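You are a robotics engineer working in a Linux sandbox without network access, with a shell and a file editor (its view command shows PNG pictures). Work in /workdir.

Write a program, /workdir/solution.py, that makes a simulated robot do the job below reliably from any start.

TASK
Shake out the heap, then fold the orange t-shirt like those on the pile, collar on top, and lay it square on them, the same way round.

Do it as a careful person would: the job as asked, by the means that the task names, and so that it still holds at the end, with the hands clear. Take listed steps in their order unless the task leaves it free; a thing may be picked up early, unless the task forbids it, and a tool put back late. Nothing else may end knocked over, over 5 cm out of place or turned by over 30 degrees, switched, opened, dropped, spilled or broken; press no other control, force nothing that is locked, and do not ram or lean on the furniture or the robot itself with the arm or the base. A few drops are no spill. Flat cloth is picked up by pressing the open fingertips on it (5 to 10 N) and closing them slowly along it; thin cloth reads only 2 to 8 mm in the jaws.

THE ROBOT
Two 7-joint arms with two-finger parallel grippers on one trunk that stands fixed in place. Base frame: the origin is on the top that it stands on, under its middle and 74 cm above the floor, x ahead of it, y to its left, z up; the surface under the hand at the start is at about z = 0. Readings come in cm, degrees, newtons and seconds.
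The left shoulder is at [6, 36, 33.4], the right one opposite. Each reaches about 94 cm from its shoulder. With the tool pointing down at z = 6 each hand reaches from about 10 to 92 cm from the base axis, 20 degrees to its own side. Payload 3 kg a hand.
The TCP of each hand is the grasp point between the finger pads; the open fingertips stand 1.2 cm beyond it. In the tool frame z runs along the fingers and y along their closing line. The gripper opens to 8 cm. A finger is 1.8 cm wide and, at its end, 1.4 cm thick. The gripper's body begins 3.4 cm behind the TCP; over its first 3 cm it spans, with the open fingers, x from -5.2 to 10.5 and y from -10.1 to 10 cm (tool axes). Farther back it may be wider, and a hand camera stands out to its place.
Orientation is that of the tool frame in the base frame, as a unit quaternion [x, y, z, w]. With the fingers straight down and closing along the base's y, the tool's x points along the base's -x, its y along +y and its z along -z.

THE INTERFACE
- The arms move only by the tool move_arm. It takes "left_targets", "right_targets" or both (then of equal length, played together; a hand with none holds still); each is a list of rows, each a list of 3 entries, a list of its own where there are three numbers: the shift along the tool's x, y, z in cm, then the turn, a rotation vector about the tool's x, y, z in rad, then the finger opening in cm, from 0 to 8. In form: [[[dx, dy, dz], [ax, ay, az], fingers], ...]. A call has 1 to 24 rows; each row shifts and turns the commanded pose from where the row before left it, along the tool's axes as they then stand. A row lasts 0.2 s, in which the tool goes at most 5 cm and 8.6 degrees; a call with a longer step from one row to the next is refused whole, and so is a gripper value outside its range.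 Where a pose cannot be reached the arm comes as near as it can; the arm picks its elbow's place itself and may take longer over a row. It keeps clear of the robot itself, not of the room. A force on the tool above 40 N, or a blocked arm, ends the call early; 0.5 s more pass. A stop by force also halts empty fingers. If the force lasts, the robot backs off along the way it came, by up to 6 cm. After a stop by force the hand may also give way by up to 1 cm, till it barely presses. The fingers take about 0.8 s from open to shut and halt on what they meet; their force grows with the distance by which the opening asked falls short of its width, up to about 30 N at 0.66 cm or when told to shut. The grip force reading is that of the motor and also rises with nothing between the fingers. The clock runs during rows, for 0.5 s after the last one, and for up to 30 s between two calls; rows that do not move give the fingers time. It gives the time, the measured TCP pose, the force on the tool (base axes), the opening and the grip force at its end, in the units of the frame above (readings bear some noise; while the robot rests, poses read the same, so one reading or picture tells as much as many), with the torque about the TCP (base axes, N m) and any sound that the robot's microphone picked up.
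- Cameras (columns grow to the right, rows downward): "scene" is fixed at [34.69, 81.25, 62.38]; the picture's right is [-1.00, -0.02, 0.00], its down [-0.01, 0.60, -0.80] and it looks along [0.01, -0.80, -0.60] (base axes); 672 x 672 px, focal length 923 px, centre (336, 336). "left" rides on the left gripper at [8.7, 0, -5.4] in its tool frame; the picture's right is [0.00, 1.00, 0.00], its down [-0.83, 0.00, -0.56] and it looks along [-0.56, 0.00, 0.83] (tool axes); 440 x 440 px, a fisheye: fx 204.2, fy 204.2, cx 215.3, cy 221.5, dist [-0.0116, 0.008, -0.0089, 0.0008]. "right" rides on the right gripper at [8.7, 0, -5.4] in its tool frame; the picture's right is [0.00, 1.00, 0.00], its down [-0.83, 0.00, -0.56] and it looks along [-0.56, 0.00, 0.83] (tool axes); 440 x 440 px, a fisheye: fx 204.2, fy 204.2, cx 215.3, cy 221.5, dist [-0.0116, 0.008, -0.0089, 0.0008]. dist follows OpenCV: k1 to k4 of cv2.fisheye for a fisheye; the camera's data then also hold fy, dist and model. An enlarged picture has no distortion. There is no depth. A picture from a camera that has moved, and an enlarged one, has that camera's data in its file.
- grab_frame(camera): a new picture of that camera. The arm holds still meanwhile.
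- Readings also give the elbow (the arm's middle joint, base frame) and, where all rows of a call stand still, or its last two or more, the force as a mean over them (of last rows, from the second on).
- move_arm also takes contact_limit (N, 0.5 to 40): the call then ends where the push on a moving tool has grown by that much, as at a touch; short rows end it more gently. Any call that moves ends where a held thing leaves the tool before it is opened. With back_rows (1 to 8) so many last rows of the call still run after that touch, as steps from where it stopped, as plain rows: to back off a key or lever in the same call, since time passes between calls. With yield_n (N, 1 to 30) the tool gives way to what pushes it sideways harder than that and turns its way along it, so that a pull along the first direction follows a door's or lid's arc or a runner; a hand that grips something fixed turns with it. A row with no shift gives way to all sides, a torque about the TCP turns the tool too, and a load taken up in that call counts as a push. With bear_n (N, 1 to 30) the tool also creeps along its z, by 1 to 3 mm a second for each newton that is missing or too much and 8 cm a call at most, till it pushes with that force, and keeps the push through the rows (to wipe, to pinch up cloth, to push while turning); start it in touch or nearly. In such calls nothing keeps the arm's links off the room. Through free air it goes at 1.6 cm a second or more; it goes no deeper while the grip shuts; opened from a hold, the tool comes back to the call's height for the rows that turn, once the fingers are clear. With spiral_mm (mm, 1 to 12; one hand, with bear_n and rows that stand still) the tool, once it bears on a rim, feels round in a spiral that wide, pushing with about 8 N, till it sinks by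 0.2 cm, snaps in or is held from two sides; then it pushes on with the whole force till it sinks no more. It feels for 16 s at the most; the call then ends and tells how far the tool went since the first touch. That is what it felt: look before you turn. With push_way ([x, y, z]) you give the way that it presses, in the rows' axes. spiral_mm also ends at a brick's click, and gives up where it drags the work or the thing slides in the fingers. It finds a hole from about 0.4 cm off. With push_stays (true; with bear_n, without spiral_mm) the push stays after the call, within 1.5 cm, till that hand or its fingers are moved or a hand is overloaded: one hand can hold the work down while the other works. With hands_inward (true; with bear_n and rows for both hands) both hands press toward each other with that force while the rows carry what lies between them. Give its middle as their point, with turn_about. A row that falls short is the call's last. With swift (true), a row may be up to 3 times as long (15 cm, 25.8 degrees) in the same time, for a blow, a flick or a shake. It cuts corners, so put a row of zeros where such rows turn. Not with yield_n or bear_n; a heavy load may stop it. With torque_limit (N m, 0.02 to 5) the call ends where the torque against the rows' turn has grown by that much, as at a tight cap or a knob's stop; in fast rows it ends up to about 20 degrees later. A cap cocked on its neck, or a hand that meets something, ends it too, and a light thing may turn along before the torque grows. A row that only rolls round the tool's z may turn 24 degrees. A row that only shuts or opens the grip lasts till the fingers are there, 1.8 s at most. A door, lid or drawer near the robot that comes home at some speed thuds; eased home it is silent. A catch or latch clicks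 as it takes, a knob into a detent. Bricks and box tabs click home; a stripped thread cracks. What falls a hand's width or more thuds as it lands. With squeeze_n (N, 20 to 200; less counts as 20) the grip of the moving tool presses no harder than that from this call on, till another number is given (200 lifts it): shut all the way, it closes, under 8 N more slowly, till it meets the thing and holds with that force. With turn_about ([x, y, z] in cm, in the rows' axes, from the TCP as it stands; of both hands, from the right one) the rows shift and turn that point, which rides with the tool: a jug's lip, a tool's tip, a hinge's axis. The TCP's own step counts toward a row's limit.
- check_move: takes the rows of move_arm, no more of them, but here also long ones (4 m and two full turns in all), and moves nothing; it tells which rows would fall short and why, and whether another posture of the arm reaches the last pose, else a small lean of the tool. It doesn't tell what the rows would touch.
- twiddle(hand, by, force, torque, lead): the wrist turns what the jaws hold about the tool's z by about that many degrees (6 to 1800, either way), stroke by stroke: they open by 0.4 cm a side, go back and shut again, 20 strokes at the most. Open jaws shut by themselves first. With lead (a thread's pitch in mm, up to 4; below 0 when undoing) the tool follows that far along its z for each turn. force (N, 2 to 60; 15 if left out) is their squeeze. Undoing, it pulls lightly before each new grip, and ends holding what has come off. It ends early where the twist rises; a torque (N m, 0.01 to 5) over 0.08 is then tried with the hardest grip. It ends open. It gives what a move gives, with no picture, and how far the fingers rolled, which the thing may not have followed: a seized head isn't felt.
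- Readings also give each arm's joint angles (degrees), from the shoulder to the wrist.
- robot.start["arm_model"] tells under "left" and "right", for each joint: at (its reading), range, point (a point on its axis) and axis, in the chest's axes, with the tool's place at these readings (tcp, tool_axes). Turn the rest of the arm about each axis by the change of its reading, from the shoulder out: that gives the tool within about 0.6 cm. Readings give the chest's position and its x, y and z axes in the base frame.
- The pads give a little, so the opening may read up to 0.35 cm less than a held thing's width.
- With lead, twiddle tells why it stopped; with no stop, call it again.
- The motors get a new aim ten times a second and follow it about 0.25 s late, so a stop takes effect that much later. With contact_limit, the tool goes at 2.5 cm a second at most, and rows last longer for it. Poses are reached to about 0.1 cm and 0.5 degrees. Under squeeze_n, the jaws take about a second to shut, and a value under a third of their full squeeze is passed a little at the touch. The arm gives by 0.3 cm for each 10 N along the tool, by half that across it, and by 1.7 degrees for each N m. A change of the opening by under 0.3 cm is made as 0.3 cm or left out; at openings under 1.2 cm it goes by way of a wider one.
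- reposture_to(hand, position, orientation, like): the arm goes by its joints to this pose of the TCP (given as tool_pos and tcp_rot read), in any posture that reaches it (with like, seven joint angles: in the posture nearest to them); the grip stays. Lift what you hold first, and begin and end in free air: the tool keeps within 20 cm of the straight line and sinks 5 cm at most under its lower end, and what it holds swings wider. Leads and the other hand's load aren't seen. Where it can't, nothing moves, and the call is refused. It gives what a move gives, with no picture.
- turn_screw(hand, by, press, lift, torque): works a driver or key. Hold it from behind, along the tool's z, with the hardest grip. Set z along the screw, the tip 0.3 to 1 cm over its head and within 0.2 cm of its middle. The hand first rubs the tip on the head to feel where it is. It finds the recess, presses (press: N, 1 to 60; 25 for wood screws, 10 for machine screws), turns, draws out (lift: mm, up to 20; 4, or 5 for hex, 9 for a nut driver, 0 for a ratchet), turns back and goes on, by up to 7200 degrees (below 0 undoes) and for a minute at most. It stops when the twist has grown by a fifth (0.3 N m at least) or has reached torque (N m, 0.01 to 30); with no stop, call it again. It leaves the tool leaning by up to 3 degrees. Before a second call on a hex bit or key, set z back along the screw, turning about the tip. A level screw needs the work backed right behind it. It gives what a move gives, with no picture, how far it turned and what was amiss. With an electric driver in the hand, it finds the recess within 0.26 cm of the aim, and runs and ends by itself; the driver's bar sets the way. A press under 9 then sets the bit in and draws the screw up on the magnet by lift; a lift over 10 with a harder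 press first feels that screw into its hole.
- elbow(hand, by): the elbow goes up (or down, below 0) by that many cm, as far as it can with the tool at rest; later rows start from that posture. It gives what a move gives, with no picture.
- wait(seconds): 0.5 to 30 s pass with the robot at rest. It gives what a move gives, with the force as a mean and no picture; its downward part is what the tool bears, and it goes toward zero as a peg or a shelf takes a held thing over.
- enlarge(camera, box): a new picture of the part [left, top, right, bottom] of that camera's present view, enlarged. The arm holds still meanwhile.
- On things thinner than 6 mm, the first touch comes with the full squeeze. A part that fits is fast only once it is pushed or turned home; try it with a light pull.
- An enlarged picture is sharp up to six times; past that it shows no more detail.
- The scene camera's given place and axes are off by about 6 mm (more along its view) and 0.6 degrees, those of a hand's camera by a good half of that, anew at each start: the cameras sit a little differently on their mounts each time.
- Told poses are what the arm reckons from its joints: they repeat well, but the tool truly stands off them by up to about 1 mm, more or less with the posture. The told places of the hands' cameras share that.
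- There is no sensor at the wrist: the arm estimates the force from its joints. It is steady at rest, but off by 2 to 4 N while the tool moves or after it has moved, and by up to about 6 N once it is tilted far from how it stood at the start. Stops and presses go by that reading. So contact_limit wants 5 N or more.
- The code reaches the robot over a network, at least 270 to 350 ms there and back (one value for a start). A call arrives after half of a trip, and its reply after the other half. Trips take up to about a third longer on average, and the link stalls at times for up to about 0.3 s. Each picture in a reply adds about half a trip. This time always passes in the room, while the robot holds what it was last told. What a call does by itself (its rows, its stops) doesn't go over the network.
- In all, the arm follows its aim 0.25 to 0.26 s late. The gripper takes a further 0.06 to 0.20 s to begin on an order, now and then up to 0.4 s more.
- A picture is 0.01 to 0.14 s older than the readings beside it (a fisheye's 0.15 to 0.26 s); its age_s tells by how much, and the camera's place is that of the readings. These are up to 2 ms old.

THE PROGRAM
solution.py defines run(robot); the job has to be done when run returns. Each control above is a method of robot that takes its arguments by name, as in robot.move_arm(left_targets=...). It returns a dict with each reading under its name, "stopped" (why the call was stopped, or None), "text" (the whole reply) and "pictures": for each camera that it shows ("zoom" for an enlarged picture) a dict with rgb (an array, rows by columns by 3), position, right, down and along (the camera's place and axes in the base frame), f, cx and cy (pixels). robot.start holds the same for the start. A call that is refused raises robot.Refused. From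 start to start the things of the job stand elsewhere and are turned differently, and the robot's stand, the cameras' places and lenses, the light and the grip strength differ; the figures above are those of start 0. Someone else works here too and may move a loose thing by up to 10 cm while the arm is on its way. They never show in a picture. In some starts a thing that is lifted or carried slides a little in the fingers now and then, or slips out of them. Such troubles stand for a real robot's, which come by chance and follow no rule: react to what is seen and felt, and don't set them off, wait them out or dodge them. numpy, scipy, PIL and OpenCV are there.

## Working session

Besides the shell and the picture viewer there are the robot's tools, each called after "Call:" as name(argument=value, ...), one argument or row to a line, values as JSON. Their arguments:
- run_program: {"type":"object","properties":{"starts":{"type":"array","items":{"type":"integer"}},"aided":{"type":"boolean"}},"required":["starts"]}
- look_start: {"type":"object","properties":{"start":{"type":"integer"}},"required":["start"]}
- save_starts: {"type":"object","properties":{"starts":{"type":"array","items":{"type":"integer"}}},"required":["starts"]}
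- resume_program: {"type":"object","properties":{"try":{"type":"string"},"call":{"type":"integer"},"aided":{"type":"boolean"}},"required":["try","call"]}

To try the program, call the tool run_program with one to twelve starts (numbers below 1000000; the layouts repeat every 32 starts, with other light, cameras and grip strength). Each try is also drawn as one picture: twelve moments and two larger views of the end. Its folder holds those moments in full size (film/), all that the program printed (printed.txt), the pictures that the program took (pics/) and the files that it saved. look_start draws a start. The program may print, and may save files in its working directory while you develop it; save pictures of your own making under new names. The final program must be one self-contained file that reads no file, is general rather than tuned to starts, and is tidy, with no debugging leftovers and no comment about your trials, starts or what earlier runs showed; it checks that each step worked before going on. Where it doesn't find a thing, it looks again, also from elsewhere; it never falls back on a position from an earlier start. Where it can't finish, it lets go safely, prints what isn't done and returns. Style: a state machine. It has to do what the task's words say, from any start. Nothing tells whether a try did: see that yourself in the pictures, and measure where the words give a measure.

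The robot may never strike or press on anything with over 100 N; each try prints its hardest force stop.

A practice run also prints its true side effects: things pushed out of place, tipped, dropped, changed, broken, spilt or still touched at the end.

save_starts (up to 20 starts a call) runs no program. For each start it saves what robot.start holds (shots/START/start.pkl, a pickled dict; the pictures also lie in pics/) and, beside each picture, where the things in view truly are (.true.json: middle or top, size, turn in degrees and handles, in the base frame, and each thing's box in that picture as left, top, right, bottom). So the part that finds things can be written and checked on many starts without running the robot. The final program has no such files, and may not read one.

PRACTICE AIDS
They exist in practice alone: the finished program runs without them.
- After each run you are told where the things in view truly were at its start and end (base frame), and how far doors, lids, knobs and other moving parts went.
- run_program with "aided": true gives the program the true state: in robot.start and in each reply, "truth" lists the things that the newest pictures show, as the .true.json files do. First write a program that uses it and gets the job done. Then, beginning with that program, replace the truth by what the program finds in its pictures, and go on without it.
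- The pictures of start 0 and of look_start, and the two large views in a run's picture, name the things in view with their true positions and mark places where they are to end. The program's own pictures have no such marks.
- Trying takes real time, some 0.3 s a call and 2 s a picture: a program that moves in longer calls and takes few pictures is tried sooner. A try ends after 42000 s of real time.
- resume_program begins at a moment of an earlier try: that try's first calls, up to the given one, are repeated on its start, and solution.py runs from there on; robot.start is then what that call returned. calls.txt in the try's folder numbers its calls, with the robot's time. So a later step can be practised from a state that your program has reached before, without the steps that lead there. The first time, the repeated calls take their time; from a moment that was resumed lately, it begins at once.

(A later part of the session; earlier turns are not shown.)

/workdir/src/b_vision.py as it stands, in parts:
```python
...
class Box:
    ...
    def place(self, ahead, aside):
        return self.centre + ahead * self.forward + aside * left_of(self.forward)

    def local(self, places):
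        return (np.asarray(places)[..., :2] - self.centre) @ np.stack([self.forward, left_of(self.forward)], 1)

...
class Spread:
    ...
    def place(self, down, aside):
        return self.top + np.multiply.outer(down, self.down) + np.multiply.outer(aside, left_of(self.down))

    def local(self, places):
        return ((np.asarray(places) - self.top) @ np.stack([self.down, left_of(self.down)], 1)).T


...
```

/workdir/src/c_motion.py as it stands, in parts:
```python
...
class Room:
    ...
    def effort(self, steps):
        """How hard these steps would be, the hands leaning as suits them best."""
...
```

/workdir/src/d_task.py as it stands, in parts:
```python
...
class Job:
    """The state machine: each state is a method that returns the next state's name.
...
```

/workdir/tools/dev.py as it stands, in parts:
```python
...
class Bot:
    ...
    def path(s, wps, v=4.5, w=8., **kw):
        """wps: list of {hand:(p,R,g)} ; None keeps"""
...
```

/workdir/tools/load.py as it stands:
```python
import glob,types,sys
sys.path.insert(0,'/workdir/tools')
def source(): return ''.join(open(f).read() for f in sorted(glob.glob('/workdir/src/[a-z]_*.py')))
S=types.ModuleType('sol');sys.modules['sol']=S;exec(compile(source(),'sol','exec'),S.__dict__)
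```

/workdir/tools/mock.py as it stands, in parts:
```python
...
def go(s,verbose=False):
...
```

```bash
cd /workdir; cat tools/build.py; cat tools/mockall.sh; cat tools/x_var.py; ls tools
```

```text
import glob,sys
# build.py final | build.py "dict(stop=[..],resume=('013_start0',24))" [extra.py]
src=''.join(open(f).read() for f in sorted(glob.glob('/workdir/src/[a-z]_*.py')))
if sys.argv[1]!='final':
    src+=open('/workdir/tools/hooks.py').read().replace('__CFG__',sys.argv[1])
    for f in sys.argv[2:]: src+=open(f).read()
open('/workdir/solution.py','w').write(src);compile(src,'s','exec');print(len(src.split('\n')),'lines')
cd /workdir/tools; (OMP_NUM_THREADS=1 python3 mock.py $(seq 0 15) > /tmp/m1.txt 2>&1 &  OMP_NUM_THREADS=1 python3 mock.py $(seq 16 31) > /tmp/m2.txt 2>&1; wait); cat /tmp/m1.txt /tmp/m2.txt | grep -v "^The shirt lies" | cut -c1-${1:-330}
_V = {448:(0,0,0,0),450:(1,0,1,1),451:(0,1,1,0),452:(1,1,0,1),455:(0,0,1,1),457:(0,0,0,1),458:(1,0,1,0),460:(0,1,0,1),462:(1,0,0,0),467:(0,1,1,1),470:(1,1,1,0),477:(1,0,1,1)}.get(START,(0,0,0,0))
STRETCH, HANG_SWIVEL, COMB, COMB_SIDE = (0.4, 1.0)[_V[0]], (0, 90)[_V[1]], (0, 3)[_V[2]], (0, 3.5)[_V[3]]
say('variant', STRETCH, HANG_SWIVEL, COMB, COMB_SIDE)
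__pycache__
armlog.py
att.py
build.py
chain.py
corner.py
data.py
dev.py
final.py
fk.py
geo.py
hooks.py
lay.py
lay2.py
layouts.py
load.py
mock.py
mockall.sh
mont.py
near.py
pinches.py
press.py
raw.py
replan.py
rows.py
show.py
sub.py
t_check.py
t_corners.py
t_edges.py
t_inspect.py
t_joint.py
t_joint2.py
t_lump.py
t_neck.py
t_survey.py
tops.py
x_base.py
x_pinch.py
x_scene.py
x_self.py
x_spike.py
x_stack.py
x_var.py
```

```bash
cd /workdir; time bash tools/mockall.sh 300; cat tools/hooks.py; cat tools/mock.py
```

```text
0 wall 65 ['stack', 'check'] 16 N 30 T 7.0 top 13,2 L 43  rl lr g40.9 END rows 584 calls 88 cpu 12 | _hem.pin.l(0,30) _hem.pin.r(0,-25) tack.pin.l(10,25) tack.pin.r(10,-35)
1 wall 65 ['stack', 'check'] 16 N 30 T 7.0 top 13,0 L 43  rl lr g40.9 END rows 583 calls 88 cpu 12 | _hem.pin.l(0,25) _hem.pin.r(0,-30) tack.pin.l(10,25) tack.pin.r(10,-35)
2 wall 65 ['stack', 'check'] 16 N 30 T 7.0 top 13,0 L 43  rl lr g40.9 END rows 588 calls 88 cpu 13 | hang.pin.l(10,-20) _hem.pin.l(0,30) _hem.pin.r(0,-25) tack.pin.l(10,25) tack.pin.r(10,-35)
3 wall 75 ['stack', 'check'] 16 N 30 T 13.5 top 20,2 L 43  rl lr g41.1 END rows 594 calls 89 cpu 13 | _hem.pin.l(0,30) _hem.pin.r(5,-25) tack.pin.l(10,25) tack.pin.r(10,-30)
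4 wall 70 ['stack', 'check'] 16 N 30 T 11.0 top 18,1 L 43  rl lr g40.9 END rows 584 calls 88 cpu 13 | _hem.pin.l(0,30) _hem.pin.r(0,-25) tack.pin.l(10,25) tack.pin.r(10,-30)
5 wall 65 ['stack', 'check'] 16 N 30 T 7.0 top 13,0 L 43  rl lr g40.8 END rows 587 calls 88 cpu 13 | _hem.pin.l(0,30) _hem.pin.r(0,-25) tack.pin.l(10,25) tack.pin.r(10,-35)
6 wall 75 ['stack', 'check'] 16 N 30 T 13.5 top 20,0 L 43  rl lr g41.1 END rows 598 calls 88 cpu 13 | _hem.pin.l(0,30) _hem.pin.r(5,-25) tack.pin.l(10,25) tack.pin.r(10,-30)
7 wall 65 ['stack', 'check'] 16 N 30 T 7.0 top 13,4 L 43  rl lr g41.1 END rows 601 calls 88 cpu 13 | _hem.pin.l(0,30) _hem.pin.r(0,-25) tack.pin.l(10,25) tack.pin.r(10,-35)
8 wall 70 ['stack', 'check'] 16 N 30 T 11.0 top 18,4 L 43  rl lr g40.8 END rows 583 calls 88 cpu 12 | _hem.pin.l(0,30) _hem.pin.r(0,-25) tack.pin.l(10,25) tack.pin.r(10,-30)
9 wall 55 ['stack', 'check'] 18 N 22 T 7.0 top 11,0 L 34  rl rl draw10@34 g31.6 END rows 658 calls 98 cpu 15 | w_in.pin.r(10,-25) _hem.pin.l(0,35) tack.pin.l(10,20) tack.pin.r(10,-35)
10 wall 60 ['stack', 'check'] 18 N 25 T 7.0 top 11,2 L 39  rl lr draw5@35 g36.3 END rows 636 calls 98 cpu 15 | w_in.pin.r(15,-25) _hem.pin.l(0,25) _hem.pin.r(0,-35) tack.pin.l(10,20) tack.pin.r(10,-35)
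11 wall 50 ['stack', 'check'] 18 N 22 T 7.0 top 7,0 L 32  rl rl draw11@32 g30.4 END rows 697 calls 100 cpu 15 | hang.pin.l(10,-20) w_in.pin.r(10,-25) _hem.pin.r(5,-35) tack.pin.r(15,-35)
12 wall 75 ['stack', 'check'] 16 N 30 T 13.5 top 20,0 L 43  rl lr g40.9 END rows 596 calls 88 cpu 12 | _hem.pin.l(0,25) _hem.pin.r(0,-30) tack.pin.l(10,25) tack.pin.r(10,-30)
13 wall 65 ['stack', 'check'] 16 N 30 T 7.0 top 13,2 L 43  rl lr g40.8 END rows 578 calls 88 cpu 12 | _hem.pin.l(0,30) _hem.pin.r(0,-25) tack.pin.l(10,25) tack.pin.r(10,-35)
14 wall 75 ['stack', 'check'] 16 N 30 T 13.5 top 20,12 L 43  rl rl g40.8 END rows 642 calls 90 cpu 12 | _hem.pin.l(0,25) _hem.pin.r(0,-25) tack.pin.l(10,25) tack.pin.r(10,-20)
15 wall 75 ['stack', 'check'] 16 N 30 T 13.5 top 20,0 L 43  rl lr g41.1 END rows 591 calls 88 cpu 12 | _hem.pin.l(0,30) _hem.pin.r(5,-25) tack.pin.l(10,25) tack.pin.r(10,-30)
16 wall 70 ['stack', 'check'] 16 N 30 T 11.0 top 18,13 L 43  rl rl g40.9 END rows 649 calls 91 cpu 13 | _hem.pin.l(0,30) tack.pin.l(10,25) tack.pin.r(10,-20)
17 wall 65 ['stack', 'check'] 16 N 30 T 7.0 top 13,0 L 43  rl lr g40.9 END rows 594 calls 90 cpu 12 | _hem.pin.l(0,30) _hem.pin.r(0,-25) tack.pin.l(10,25) tack.pin.r(10,-35)
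18 wall 55 ['stack', 'check'] 18 N 22 T 7.0 top 11,7 L 34  rl rl draw10@33 g32.1 END rows 684 calls 100 cpu 15 | _hem.pin.l(0,25) _hem.pin.r(0,-35) tack.pin.l(10,25) tack.pin.r(10,-35)
19 wall 65 ['stack', 'check'] 16 N 30 T 7.0 top 13,0 L 43  rl lr g40.8 END rows 588 calls 88 cpu 12 | _hem.pin.l(0,30) _hem.pin.r(0,-25) tack.pin.l(10,25) tack.pin.r(10,-35)
20 wall 65 ['stack', 'check'] 16 N 30 T 7.0 top 13,0 L 43  rl lr g40.8 END rows 589 calls 88 cpu 12 | _hem.pin.l(0,30) _hem.pin.r(0,-25) tack.pin.l(10,25) tack.pin.r(10,-35)
21 wall 65 ['stack', 'check'] 16 N 30 T 7.0 top 13,4 L 43  rl lr g40.8 END rows 587 calls 88 cpu 12 | _hem.pin.l(0,30) _hem.pin.r(0,-25) tack.pin.l(10,25) tack.pin.r(10,-35)
22 wall 75 ['stack', 'check'] 16 N 30 T 13.5 top 20,0 L 43  rl lr g40.9 END rows 594 calls 89 cpu 13 | _hem.pin.l(0,25) _hem.pin.r(0,-30) tack.pin.l(10,25) tack.pin.r(10,-30)
23 wall 75 ['stack', 'check'] 16 N 30 T 13.5 top 20,0 L 43  rl lr g40.8 END rows 596 calls 88 cpu 13 | _hem.pin.l(0,25) _hem.pin.r(0,-30) tack.pin.l(10,25) tack.pin.r(10,-30)
24 wall 75 ['stack', 'check'] 16 N 30 T 13.5 top 20,3 L 43  rl lr g40.8 END rows 601 calls 88 cpu 13 | _hem.pin.l(0,30) _hem.pin.r(0,-25) tack.pin.l(10,25) tack.pin.r(10,-30)
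25 wall 65 ['stack', 'check'] 16 N 30 T 7.0 top 13,1 L 43  rl lr g40.8 END rows 586 calls 88 cpu 13 | _hem.pin.l(0,30) _hem.pin.r(0,-25) tack.pin.l(10,25) tack.pin.r(10,-35)
26 wall 65 ['stack', 'check'] 16 N 30 T 7.0 top 13,0 L 43  rl lr g40.8 END rows 591 calls 88 cpu 12 | _hem.pin.l(0,30) _hem.pin.r(0,-25) tack.pin.l(10,25) tack.pin.r(10,-35)
27 wall 75 ['stack', 'check'] 16 N 30 T 13.5 top 20,0 L 43  rl lr g41.0 END rows 591 calls 88 cpu 13 | _hem.pin.l(0,30) _hem.pin.r(5,-25) tack.pin.l(10,25) tack.pin.r(10,-30)
28 wall 75 ['stack', 'check'] 16 N 30 T 13.5 top 20,3 L 43  rl lr g40.8 END rows 597 calls 89 cpu 12 | _hem.pin.l(0,25) _hem.pin.r(0,-30) tack.pin.l(10,25) tack.pin.r(10,-30)
29 wall 50 ['stack', 'check'] 18 N 22 T 7.0 top 7,0 L 32  rl lr draw11@32 g30.4 END rows 682 calls 99 cpu 13 | w_in.pin.r(10,-25) _hem.pin.l(5,35) tack.pin.r(15,-35)
30 wall 55 ['stack', 'check'] 18 N 22 T 8.5 top 11,15 L 34  r rl draw10@34 g31.8 END rows 710 calls 100 cpu 14 | _hem.pin.l(0,30) _hem.pin.r(0,-25) tack.pin.l(15,25) tack.pin.r(10,-20)
31 wall 75 ['stack', 'check'] 16 N 30 T 13.5 top 20,4 L 43  rl lr g40.9 END rows 594 calls 88 cpu 12 | _hem.pin.l(0,30) _hem.pin.r(0,-25) tack.pin.l(10,25) tack.pin.r(10,-30)


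# ======== dev hooks
import pickle, os, re, sys, time, copy
np.set_printoptions(precision=1, suppress=True, linewidth=200)
CFG = __CFG__
START = int(re.search(r'start(\d+)', os.getcwd()).group(1))
class Spy:
    def __init__(s, robot, n):
        s.r = robot; s.start = robot.start; s.Refused = robot.Refused; s.n = n; s.pics = []; s.tag = ''; s.t = 0; s.truth = None
    def __getattr__(s, name):
        def call(**kw):
            s.n += 1
            r = getattr(s.r, name)(**kw)
            s.t = r.get('time_s', s.t)
            for k, p in r.get('pictures', {}).items():
                s.truth = r.get('truth'); s.pics.append(dict(p, tag=s.tag, truth=s.truth, call=s.n, cam=kw.get('camera'), zoom=k == 'zoom'))
            if 'left_tool_pos' in r:
                extra = [k for k in r if 'short' in k or 'reach' in k or 'clear' in k or 'sound' in k or 'heard' in k]
                f = lambda v: ','.join('%.1f' % x for x in v)
                A = getattr(s, 'arms', None)
                open('log.txt', 'a').write(f"{s.n} {s.tag} {name} t={s.t} n={len(kw.get('left_targets') or kw.get('right_targets') or [])} " + ' '.join(
                    f"{h[0].upper()}({f(r[h+'_tool_pos'])}) g{r[h+'_finger_gap']} F({f(r[h+'_contact_force'])}) J({','.join('%.0f'%x for x in r[h+'_joint angles'])})" for h in HANDS)
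                    + f" {r['stopped'] or ''} {[(k, r[k]) for k in extra] or ''}\n")
            return r
        return call
def say(*a):
    open('notes.txt', 'a').write(' '.join(str(x) for x in a) + '\n')
def shirt_truth(spy):
    for t in spy.truth or []:
        if t['name'].startswith('orange'): return t
class Stop(Exception): pass
def run(robot):
    res = CFG.get('resume')
    if res:
        d = pickle.load(open(f'/workdir/runs/{res[0]}/state{res[1]}.pkl', 'rb'))
        spy = Spy(robot, res[1]); now = robot.start; spy.start = d.pop('start'); job = Job(spy)
        first = d.pop('state'); job.arms.readings = d.pop('readings'); job.arms.aims = d.pop('aims'); job.room.__dict__.update(d.pop('room')); job.__dict__.update(thaw(d))
        job.room.pile = thaw(job.room.pile); job.arms.aims = thaw(job.arms.aims); first = CFG.get('first', first)
    else:
        spy = Spy(robot, 0); job = Job(spy); first = None
    t0 = time.time(); trail = []
    def wrap(name):
        inner = getattr(job, name)
        def state():
            spy.tag = name
            d = {k: freeze(v) for k, v in job.__dict__.items() if k not in ('arms', 'room') and not callable(v)}
            d.update(start=spy.start, state=name, readings=job.arms.readings, aims=freeze(job.arms.aims), room=freeze(job.room.__dict__))
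            pickle.dump(d, open(f'state{spy.n}.pkl', 'wb'))
            trail.append(f'{name}@{spy.n}')
            say('==', name, 'call', spy.n, 't', spy.t, 'real %.0f' % (time.time() - t0))
            if name in CFG.get('stop', ()) or sum(t.startswith(name + '@') for t in trail) > CFG.get('limit', {}).get(name, 99) or time.time() - t0 > CFG.get('real', 1e9): raise Stop
            try: return inner()
            except Trouble as e: say('   TROUBLE', e); raise
            finally:
                pickle.dump(spy.pics, open('pics.pkl', 'wb'))
                for k in ('ends', 'hem', 'spread', 'packet'):
                    if getattr(job, k, None) is not None and repr(getattr(job, k)) != seen.get(k): seen[k] = repr(getattr(job, k)); say('  ', k, re.sub(r'(\.\d\d)\d+', r'\1', seen[k]).replace('array', '').replace('np.float64', ''))
                t = shirt_truth(spy)
                if name == 'inspect_sides': say('   over', [np.array(job.overhangs(h)).ravel() for h in HANDS])
                if name in ('inspect_packet', 'check') and job.packet: say('   excess %.1f' % job.packet.excess(job.shirt.outline), 'off', job.room.pile.local(job.packet.centre), 'turn %.1f' % (bearing(job.packet.forward) - bearing(job.room.pile.forward)), 'pile %.1f %.1f' % (job.room.pile.length, job.room.pile.width), 'sun', (lambda p: p is not None and job.packet.local(p) - [job.packet.length / 2, 0])(find_sun(job.shirt)))
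                if t and name in job.LOOKING_STATES: say('   open', t['lies_open'], 'top', t['top_z'], 'neck', t.get('neck'))
        setattr(job, name, state)
    seen = {}
    for name in STATES: wrap(name)
    if 'setup' in globals(): setup(job, spy)
    try: job.run(first) if first else job.run()
    except Stop: pass
    print(' '.join(trail), 't', spy.t, 'real %.0f' % (time.time() - t0))
def freeze(v):
    if isinstance(v, dict): return {k: freeze(x) for k, x in v.items()}
    if type(v).__name__ == 'PlanView': return ('obj', 'PlanView', dict(origin=v.origin))
    if type(v).__name__ == 'Shape': return ('obj', 'Shape', freeze({k: (x.astype('f4') if k == 'depths' else x) for k, x in v.__dict__.items() if k not in ('mask',)}))
    if type(v).__name__ in ( 'Box', 'Aim', 'Hem', 'Spread'): return ('obj', type(v).__name__, freeze(v.__dict__))
    if isinstance(v, list): return [freeze(x) for x in v]
    return v
def thaw(v):
    if isinstance(v, dict): return {k: thaw(x) for k, x in v.items()}
    if isinstance(v, list): return [thaw(x) for x in v]
    if isinstance(v, tuple) and len(v) == 3 and isinstance(v[0], str) and v[0] == 'obj':
        o = object.__new__(globals()[v[1]]); o.__dict__.update(thaw(v[2])); return o
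    return v
STATES = ['survey', 'inspect', 'hang', 'shake_open', 'spread_out', 'inspect_sides', 'fold_side', 'draw_in', 'fold_hem', 'inspect_packet', 'stack', 'check', 'recover', 'give_up']
from load import S;from data import *;from layouts import WALL
import numpy as np,cv2,sys,time
from scipy.spatial.transform import Rotation as Rot
np.set_printoptions(precision=1,suppress=True,linewidth=200)
D=survey()
LEFT={**{i:55 for i in range(32)},4:60,8:60,10:60,21:60,7:65,14:65,18:65,30:65,16:70}
HALF=[(0,.8),(3,.55),(5,0),(6,.7),(13.5,4.3),(23.5,10.5),(19.5,18.3),(15.6,17)]
def flat(L,l=None,r=None):
    side=lambda w:[(v,u) for u,v in HALF]+[(L,15.6)] if w is None else [(v,u) for u,v in HALF[:4]]+[(2.2,w),(L,w)]
    return np.array(side(l)+[(v,-u) for v,u in side(r)[::-1]])
PULL=True
class Mock:
    class Refused(Exception): pass
    def __init__(m,s):
        m.start=start(s);m.s=s;m.r={k:v for k,v in m.start.items() if k not in('pictures','arm_model')};m.rows=0;m.calls=0;m.log=[]
        m.tc={h:S.PlanView(m.start['pictures'][h],0,(22,48,-10,50)).table_colour for h in S.HANDS}
        v=S.PlanView(D[s][1],4,(10,WALL[s]-1,LEFT[s]-132,0),m.tc['right']);m.pile=v.blobs(v.teal(),200)[0].outline
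        v=S.PlanView(D[s][1],8,(10,WALL[s]-1,LEFT[s]-132,0),m.tc['right']);m.pot=v.blobs(v.orange(),50)[0].outline
        t=thing(D[s][0],'orange');t0=thing(D[0][3],'orange');v=S.PlanView(D[0][3],.6,(20,64,10,54),S.PlanView(start(0)['pictures']['left'],0,(22,48,-10,50)).table_colour)
        o=v.blobs(v.orange(),100)[0].outline-t0['centre'][:2];a=np.radians(S.bearing(np.subtract(t['neck'],t['centre']))-S.bearing(np.subtract(t0['neck'],t0['centre'])))
        m.shirt=o@np.array([[np.cos(a),np.sin(a)],[-np.sin(a),np.cos(a)]])+t['centre'][:2];m.z=.6;m.print=False
    def move_arm(m,left_targets=None,right_targets=None,**k):
        if m.job.trail: m.trail=list(m.job.trail)
        m.calls+=1;m.rows+=len(left_targets or right_targets);r=dict(m.r);f=3 if k.get('swift') else 1
        for h,rows in(('left',left_targets),('right',right_targets)):
            if not rows: continue
            assert len(rows)<=24
            p=np.array(r[h+'_tool_pos']);R=Rot.from_quat(r[h+'_tcp_rot'])
            for d,a,g in rows:
                assert np.linalg.norm(d)<=5*f and np.degrees(np.linalg.norm(a))<=8.6*f and 0<=g<=8,(d,a,g)
                p=p+R.apply(d);R=R*Rot.from_rotvec(a)
                if g>.65 and r[h+'_finger_gap']<.65: m.rel[h]=p.copy();m.log.append((m.job.state,'rel',h,p,R))
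                r[h+'_finger_gap']=max(g,.6)
            if 'bear_n' in k and g>0: m.log.append((m.job.state,'pin',h,p,R))
            r[h+'_tool_pos']=p.tolist();r[h+'_tcp_rot']=R.as_quat().tolist();r[h+'_elbow']=[0,0,99]
        r['stopped']=None;m.r=r
        if m.rel: m.script();m.rel={}
        return r
    rel={}
    def script(m):
        st=m.job.state;c=np.mean(list(m.rel.values()),0)[:2]
        if st=='hang': m.shirt=c+np.array([(0,-2),(6,15),(6,32),(0,44),(-4,36),(-7,20)])
        if st=='shake_open':
            x=m.trail[-3]['left'].place[0]-1;L=min(31,x-c[0]+4);m.N=c[0];m.shirt=np.array([x-L,c[1]])+np.array([(0,23),(3,22),(7,15.6),(L,15.6),(L,-15.6),(7,-15.6),(3,-22),(0,-23)])
        if st=='spread_out':
            x=m.trail[4]['left'].place[0];tip=max(x,c[0]-39.8);m.L=min(43,WALL[m.s]-.6-tip);m.o=np.array([tip,c[1]+.5]);m.shirt=m.o+flat(m.L)*[1,1];m.print=False;m.w={};m.T=x
        if st=='draw_in':
            P=[p for s_,k,h,p,R in m.log if s_==st and k=='pin'][-2:];d=np.mean(P,0)[0]-c[0];m.L-=d-.7;m.crew+=' draw%.0f@%.0f'%(d,np.mean(P,0)[0]-m.o[0]);m.shirt=m.o+flat(m.L,8.6,8.6)
        if st=='fold_hem': m.crew+=' g%.1f %s'%(np.mean([p[0] for s_,k,h,p,R in m.log if s_==st and k=='pin'][-2:])-m.o[0],'END' if abs(m.log[-1][4].as_matrix()[0,1])>.85 else 'side');m.shirt=m.o+flat(22.2,9,9)
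        if st=='fold_side': m.w[m.job.side]=8.7;m.crew=getattr(m,'crew','')+' '+''.join(h[0] for h in sorted(m.rel,key=lambda h:m.rel[h][0]));m.shirt=m.o+flat(m.L,m.w.get('left'),m.w.get('right'))
        if st=='stack': m.shirt=m.pile;m.z=5.7;m.print=True
    def elbow(m,**k): return m.r
    def reposture_to(m,**k): return m.r
    def wait(m,**k): return m.r
    def render(m,h):
        cam=m.job.arms.camera(h);u,v=np.meshgrid(np.arange(440.),np.arange(440.));x=(u-cam['cx'])/cam['f'];y=(v-cam['cy'])/cam['fy'];d=np.hypot(x,y)+1e-9;th=d*(1+.0116*d*d)
        ray=(np.sin(th)*x/d)[...,None]*cam['right']+(np.sin(th)*y/d)[...,None]*cam['down']+np.cos(th)[...,None]*cam['along']
        hit=lambda z:cam['position'][:2]+ray[...,:2]*((z-cam['position'][2])/np.minimum(ray[...,2],-1e-3))[...,None]
        P=hit(0);im=np.ones((440,440,3));im[(P[...,0]>WALL[m.s])|(P[...,1]>LEFT[m.s])|(P[...,1]<LEFT[m.s]-133)]=(1.52,1.23,1)
        for poly,z,c in((m.pile,4,(1.1,1.33,1.15)),(m.pot,8,(1.3,.65,.4)),(m.shirt,m.z,(1.9,.95,.55))):
            T=cv2.fillPoly(np.zeros((1000,2000),'u1'),[((poly+[0,100])[:,::-1]*10).round().astype('i4')],1);Q=hit(z)
            im[cv2.remap(T,((Q[...,1]+100)*10).astype('f4'),(Q[...,0]*10).astype('f4'),0)>0]=c
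        if m.print: im[np.linalg.norm(hit(m.z)-m.job.room.pile.place(-2.7,0),axis=-1)<2]=(2,1.8,.5)
        return dict(cam,rgb=np.clip(im*m.tc[h],0,255).astype('u1'))
    def grab_frame(m,camera): m.calls+=1;return {'pictures':{camera:m.render(camera)}}
    def enlarge(m,camera,box): m.calls+=1;return {'pictures':{'zoom':m.render(camera)}}
def go(s,verbose=False):
    m=Mock(s);t=time.process_time();m.job=job=S.Job(m);trail=[]
    for n in ('survey', 'inspect', 'hang', 'shake_open', 'spread_out', 'inspect_sides', 'fold_side', 'draw_in', 'fold_hem', 'inspect_packet', 'stack', 'check', 'recover', 'give_up'):
        if not hasattr(job,n): continue
        def w(n=n,f=getattr(job,n)):
            job.state=n;trail.append(n[:6])
            if n=='recover' or len(trail)>26: raise KeyError
            return f()
        setattr(job,n,w)
    try: job.run()
    except KeyError: pass
    print(s,'wall',WALL[s],trail[-2:],len(trail),'N %.0f T %.1f top %.0f,%.0f L %.0f'%(getattr(m,'N',0),getattr(m,'T',0),*getattr(m,'o',(0,0)),getattr(m,'L',0)),getattr(m,'crew',''),'rows',m.rows,'calls',m.calls,'cpu %.0f'%(time.process_time()-t),'|',*['%s.%s.%s(%d,%d)'%(st[-4:],k,h[0],*l) for st,k,h,p,R in m.log for z in[-R.as_matrix()[:,2]] for l in[np.round(S.unit(z[:2])*np.degrees(np.arccos(min(z[2],1))))] if np.linalg.norm(l)>22 and k=='pin'])
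    if verbose:
        for st,k,h,p,R in m.log: M=R.as_matrix();print('   ',st,k,h,p,'cam dir',M[:2,0],'lean',S.unit(-M[:2,2])*np.degrees(np.arccos(min(-M[2,2],1))))
if __name__=='__main__':
    ss=[int(a) for a in sys.argv[1:]] or range(32)
    for s in ss: go(s,len(ss)==1)
real	3m30.340s
user	6m49.509s
sys	0m4.231s
```

```bash
cd /workdir/tools; cat > /tmp/short.py <<'E'
import sys; sys.path.insert(0,'/workdir/tools')
from mock import *
import mock
orig=S.Job.easiest
def e(self,plans,drawbacks=None):
    p=orig(self,plans,drawbacks)
    if self.state=='stack':
        i=[k for k,q in enumerate(plans) if q is p][0]
        pile=self.room.pile
        print('   drawback',drawbacks[i],'effort %.0f'%self.room.effort(p),[ (round(float(np.mean([pile.local(s[h].place)[0] for h in S.HANDS])),1), round(s['left'].place[2],1)) for s in p[4:]], 'L',round(pile.length,1))
    return p
S.Job.easiest=e
for s in map(int,sys.argv[1:]): go(s)
E
(OMP_NUM_THREADS=1 python3 /tmp/short.py 12 3 17 22 29 19 > /tmp/s1.txt 2>&1 & OMP_NUM_THREADS=1 python3 /tmp/short.py 11 30 1 18 26 8 > /tmp/s2.txt 2>&1; wait); cat /tmp/s1.txt /tmp/s2.txt | grep -v "^The" | cut -c1-220; cat t_check.py
```

```text
   drawback 0.0 effort 23 [(14.6, np.float64(28.4)), (14.6, np.float64(25.7)), (12.1, np.float64(23.5)), (5.1, np.float64(16.5)), (-3.7, np.float64(9.8)), (-6.5, np.float64(7.4))] L 21.1
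12 wall 75 ['stack', 'check'] 16 N 30 T 13.5 top 20,0 L 43  rl lr g40.9 END rows 596 calls 88 cpu 13 | _hem.pin.l(0,25) _hem.pin.r(0,-30) tack.pin.l(10,25) tack.pin.r(10,-30)
   drawback 4.0 effort 32 [(14.1, np.float64(28.2)), (14.1, np.float64(25.5)), (12.1, np.float64(23.3)), (5.1, np.float64(16.3)), (-3.7, np.float64(9.8)), (-6.5, np.float64(7.4))] L 21.2
3 wall 75 ['stack', 'check'] 16 N 30 T 13.5 top 20,2 L 43  rl lr g41.1 END rows 594 calls 89 cpu 12 | _hem.pin.l(0,30) _hem.pin.r(5,-25) tack.pin.l(10,25) tack.pin.r(10,-30)
   drawback 4.0 effort 31 [(14.2, np.float64(28.4)), (14.2, np.float64(25.7)), (12.2, np.float64(23.5)), (5.2, np.float64(16.5)), (-3.8, np.float64(9.8)), (-6.6, np.float64(7.4))] L 21.3
17 wall 65 ['stack', 'check'] 16 N 30 T 7.0 top 13,0 L 43  rl lr g40.9 END rows 594 calls 90 cpu 11 | _hem.pin.l(0,30) _hem.pin.r(0,-25) tack.pin.l(10,25) tack.pin.r(10,-35)
   drawback 0.0 effort 32 [(14.5, np.float64(28.2)), (14.5, np.float64(25.5)), (12.0, np.float64(23.3)), (5.0, np.float64(16.3)), (-3.6, np.float64(9.8)), (-6.4, np.float64(7.4))] L 21.4
22 wall 75 ['stack', 'check'] 16 N 30 T 13.5 top 20,0 L 43  rl lr g40.9 END rows 594 calls 89 cpu 12 | _hem.pin.l(0,25) _hem.pin.r(0,-30) tack.pin.l(10,25) tack.pin.r(10,-30)
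   drawback 12.0 effort 25 [(13.0, np.float64(28.2)), (13.0, np.float64(25.5)), (12.0, np.float64(23.3)), (5.0, np.float64(16.3)), (-3.6, np.float64(9.8)), (-6.4, np.float64(7.4))] L 20.9
29 wall 50 ['stack', 'check'] 18 N 22 T 7.0 top 7,0 L 32  rl lr draw11@32 g30.4 END rows 682 calls 99 cpu 12 | w_in.pin.r(10,-25) _hem.pin.l(5,35) tack.pin.r(15,-35)
   drawback 0.0 effort 25 [(14.6, np.float64(28.3)), (14.6, np.float64(25.6)), (12.1, np.float64(23.4)), (5.1, np.float64(16.4)), (-3.7, np.float64(9.8)), (-6.5, np.float64(7.4))] L 21.2
19 wall 65 ['stack', 'check'] 16 N 30 T 7.0 top 13,0 L 43  rl lr g40.8 END rows 588 calls 88 cpu 11 | _hem.pin.l(0,30) _hem.pin.r(0,-25) tack.pin.l(10,25) tack.pin.r(10,-35)
   drawback 0.0 effort 14 [(14.5, np.float64(28.2)), (14.5, np.float64(25.5)), (12.0, np.float64(23.3)), (5.0, np.float64(16.3)), (-3.6, np.float64(9.8)), (-6.4, np.float64(7.4))] L 20.7
11 wall 50 ['stack', 'check'] 18 N 22 T 7.0 top 7,0 L 32  rl rl draw11@32 g30.4 END rows 697 calls 100 cpu 14 | hang.pin.l(10,-20) w_in.pin.r(10,-25) _hem.pin.r(5,-35) tack.pin.r(15,-35)
   drawback 6.5 effort 16 [(14.6, np.float64(28.3)), (14.6, np.float64(25.6)), (12.1, np.float64(23.4)), (5.1, np.float64(16.4)), (-2.4, np.float64(11.1)), (-5.2, np.float64(8.7))] L 21.5
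30 wall 55 ['stack', 'check'] 18 N 22 T 8.5 top 11,15 L 34  r rl draw10@34 g31.8 END rows 710 calls 100 cpu 13 | _hem.pin.l(0,30) _hem.pin.r(0,-25) tack.pin.l(15,25) tack.pin.r(10,-20)
   drawback 0.0 effort 5 [(14.6, np.float64(28.2)), (14.6, np.float64(25.5)), (12.1, np.float64(23.3)), (5.1, np.float64(16.3)), (-3.7, np.float64(9.8)), (-6.5, np.float64(7.4))] L 21.4
1 wall 65 ['stack', 'check'] 16 N 30 T 7.0 top 13,0 L 43  rl lr g40.9 END rows 583 calls 88 cpu 11 | _hem.pin.l(0,25) _hem.pin.r(0,-30) tack.pin.l(10,25) tack.pin.r(10,-35)
   drawback 0.0 effort 8 [(14.6, np.float64(28.4)), (14.6, np.float64(25.7)), (12.1, np.float64(23.5)), (5.1, np.float64(16.5)), (-3.7, np.float64(9.8)), (-6.5, np.float64(7.4))] L 21.3
18 wall 55 ['stack', 'check'] 18 N 22 T 7.0 top 11,7 L 34  rl rl draw10@33 g32.1 END rows 684 calls 100 cpu 14 | _hem.pin.l(0,25) _hem.pin.r(0,-35) tack.pin.l(10,25) tack.pin.r(10,-35)
   drawback 0.0 effort 5 [(14.6, np.float64(28.3)), (14.6, np.float64(25.6)), (12.1, np.float64(23.4)), (5.1, np.float64(16.4)), (-3.7, np.float64(9.8)), (-6.5, np.float64(7.4))] L 21.3
26 wall 65 ['stack', 'check'] 16 N 30 T 7.0 top 13,0 L 43  rl lr g40.8 END rows 591 calls 88 cpu 11 | _hem.pin.l(0,30) _hem.pin.r(0,-25) tack.pin.l(10,25) tack.pin.r(10,-35)
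   drawback 6.5 effort 4 [(14.6, np.float64(28.4)), (14.6, np.float64(25.7)), (12.1, np.float64(23.5)), (5.1, np.float64(16.5)), (-2.4, np.float64(11.1)), (-5.2, np.float64(8.7))] L 21.7
8 wall 70 ['stack', 'check'] 16 N 30 T 11.0 top 18,4 L 43  rl lr g40.8 END rows 583 calls 88 cpu 12 | _hem.pin.l(0,30) _hem.pin.r(0,-25) tack.pin.l(10,25) tack.pin.r(10,-30)
# t_check.py RUN.. : the final check's measures, with the present source
import sys,glob,pickle,numpy as np
sys.path.insert(0,'/workdir/tools')
from replan import job_at,S
for run in sys.argv[1:]:
  for d in sorted(glob.glob(f'/workdir/runs/{run}_start*')):
    P=pickle.load(open(d+'/pics.pkl','rb')); calls=sorted(int(f.split('state')[1][:-4]) for f in glob.glob(d+'/state*.pkl'))
    for p in P:
        if p['tag']!='check' or not p['zoom']: continue
        job,st=job_at(d.split('/')[-1],max(c for c in calls if c<p['call'])); pile=job.room.pile
        shirt=job.orange_things(p['cam'],p,S.PILE_HEIGHT+1.0)[0]; laid=S.box_around(shirt,pile.forward)
        sizes=S.vec(laid.length-pile.length,laid.width-pile.width)-S.PILE_RIM; edges=np.abs(pile.local(laid.centre))+np.abs(sizes)/2
        show=max((laid.excess(q.outline) for q in shirt.view.blobs(shirt.view.teal(),10)),default=0); sun=S.find_sun(shirt); c=S.find_collar(shirt,-laid.forward)
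        t=[t for t in p['truth'] or [] if t['name'].startswith('orange')]
        print(d[-7:],p['call'],'LW %.1f %.1f'%(laid.length,laid.width),'sizes',sizes,'off',pile.local(laid.centre),'edges',edges,'teal %.1f'%show,'excess %.1f'%laid.excess(shirt.outline),'turn %.1f'%S.wrapped(S.bearing(laid.forward)-S.bearing(pile.forward)),'sun',sun is not None and laid.local(sun)-[laid.length/2-S.SUN_DOWN,0],'collar',c is not None and round(laid.local(c)[1],1),'top',t and t[0]['top_z'])
```

```bash
cd /workdir; python3 tools/t_check.py 028; python3 tools/final.py 028 s=11 per=4
```

```text
tart448 98 LW 21.7 16.5 sizes [-0.1 -1.2] off [-2.6  0.4] edges [2.6 1. ] teal 2.0 excess 1.0 turn -0.3 sun [1.3 0.7] collar 0.6 top 9.1
tart448 108 LW 20.6 15.9 sizes [-1.2 -1.9] off [-2.2  0.1] edges [2.8 1.1] teal 2.2 excess 1.1 turn 1.3 sun [1.8 0.4] collar 0.6 top 9.5
tart450 97 LW 25.1 18.1 sizes [ 2.6 -0.3] off [ 0.1 -0.5] edges [1.4 0.6] teal 0.0 excess 0.7 turn -5.9 sun [0.6 0.2] collar 1.6 top 8.0
tart451 99 LW 20.3 16.5 sizes [-1.3 -1.2] off [-3.  -0.1] edges [3.6 0.7] teal 3.0 excess 0.7 turn -1.5 sun [1.5 0.8] collar 0.3 top 8.8
tart452 108 LW 22.8 17.7 sizes [ 0.6 -0.4] off [-0.2 -0.2] edges [0.5 0.4] teal 0.0 excess 0.5 turn -5.1 sun [0.3 1. ] collar 1.1 top 9.0
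tart455 96 LW 23.4 17.9 sizes [ 1.5 -0.1] off [-0.2  0.4] edges [0.9 0.5] teal 0.0 excess 0.5 turn -1.3 sun [0.4 0.1] collar -0.2 top 8.1
tart457 119 LW 24.6 18.6 sizes [2.5 0.5] off [-0.7  0.6] edges [1.9 0.8] teal 0.0 excess 1.4 turn 1.9 sun [-0.4  2.1] collar 4.4 top 9.3
tart458 108 LW 22.7 16.9 sizes [ 0.7 -1.1] off [-0.9 -0.3] edges [1.2 0.8] teal 0.0 excess 0.4 turn -3.4 sun [ 0.3 -0.1] collar -0.1 top 8.2
tart460 94 LW 19.4 15.8 sizes [-2.3 -2. ] off [-2.7 -0.6] edges [3.9 1.6] teal 2.9 excess 1.0 turn -4.6 sun [2.2 0.2] collar 0.6 top 9.4
tart462 96 LW 22.2 17.8 sizes [ 0.3 -0.1] off [-0.5 -0. ] edges [0.7 0.1] teal 0.0 excess 0.7 turn -4.7 sun [1.1 0.5] collar 0.0 top 9.1
tart467 92 LW 23.8 18.3 sizes [1.6 0.1] off [-0.5  0.6] edges [1.3 0.6] teal 0.0 excess 0.5 turn -5.1 sun [0.4 0.7] collar False top 8.1
tart470 96 LW 23.4 17.0 sizes [ 1.1 -1.4] off [-1.4 -0.2] edges [2.  0.9] teal 0.0 excess 0.6 turn 2.0 sun [-0.3  0.6] collar 1.1 top 8.6
(1056, 1320, 3)
```

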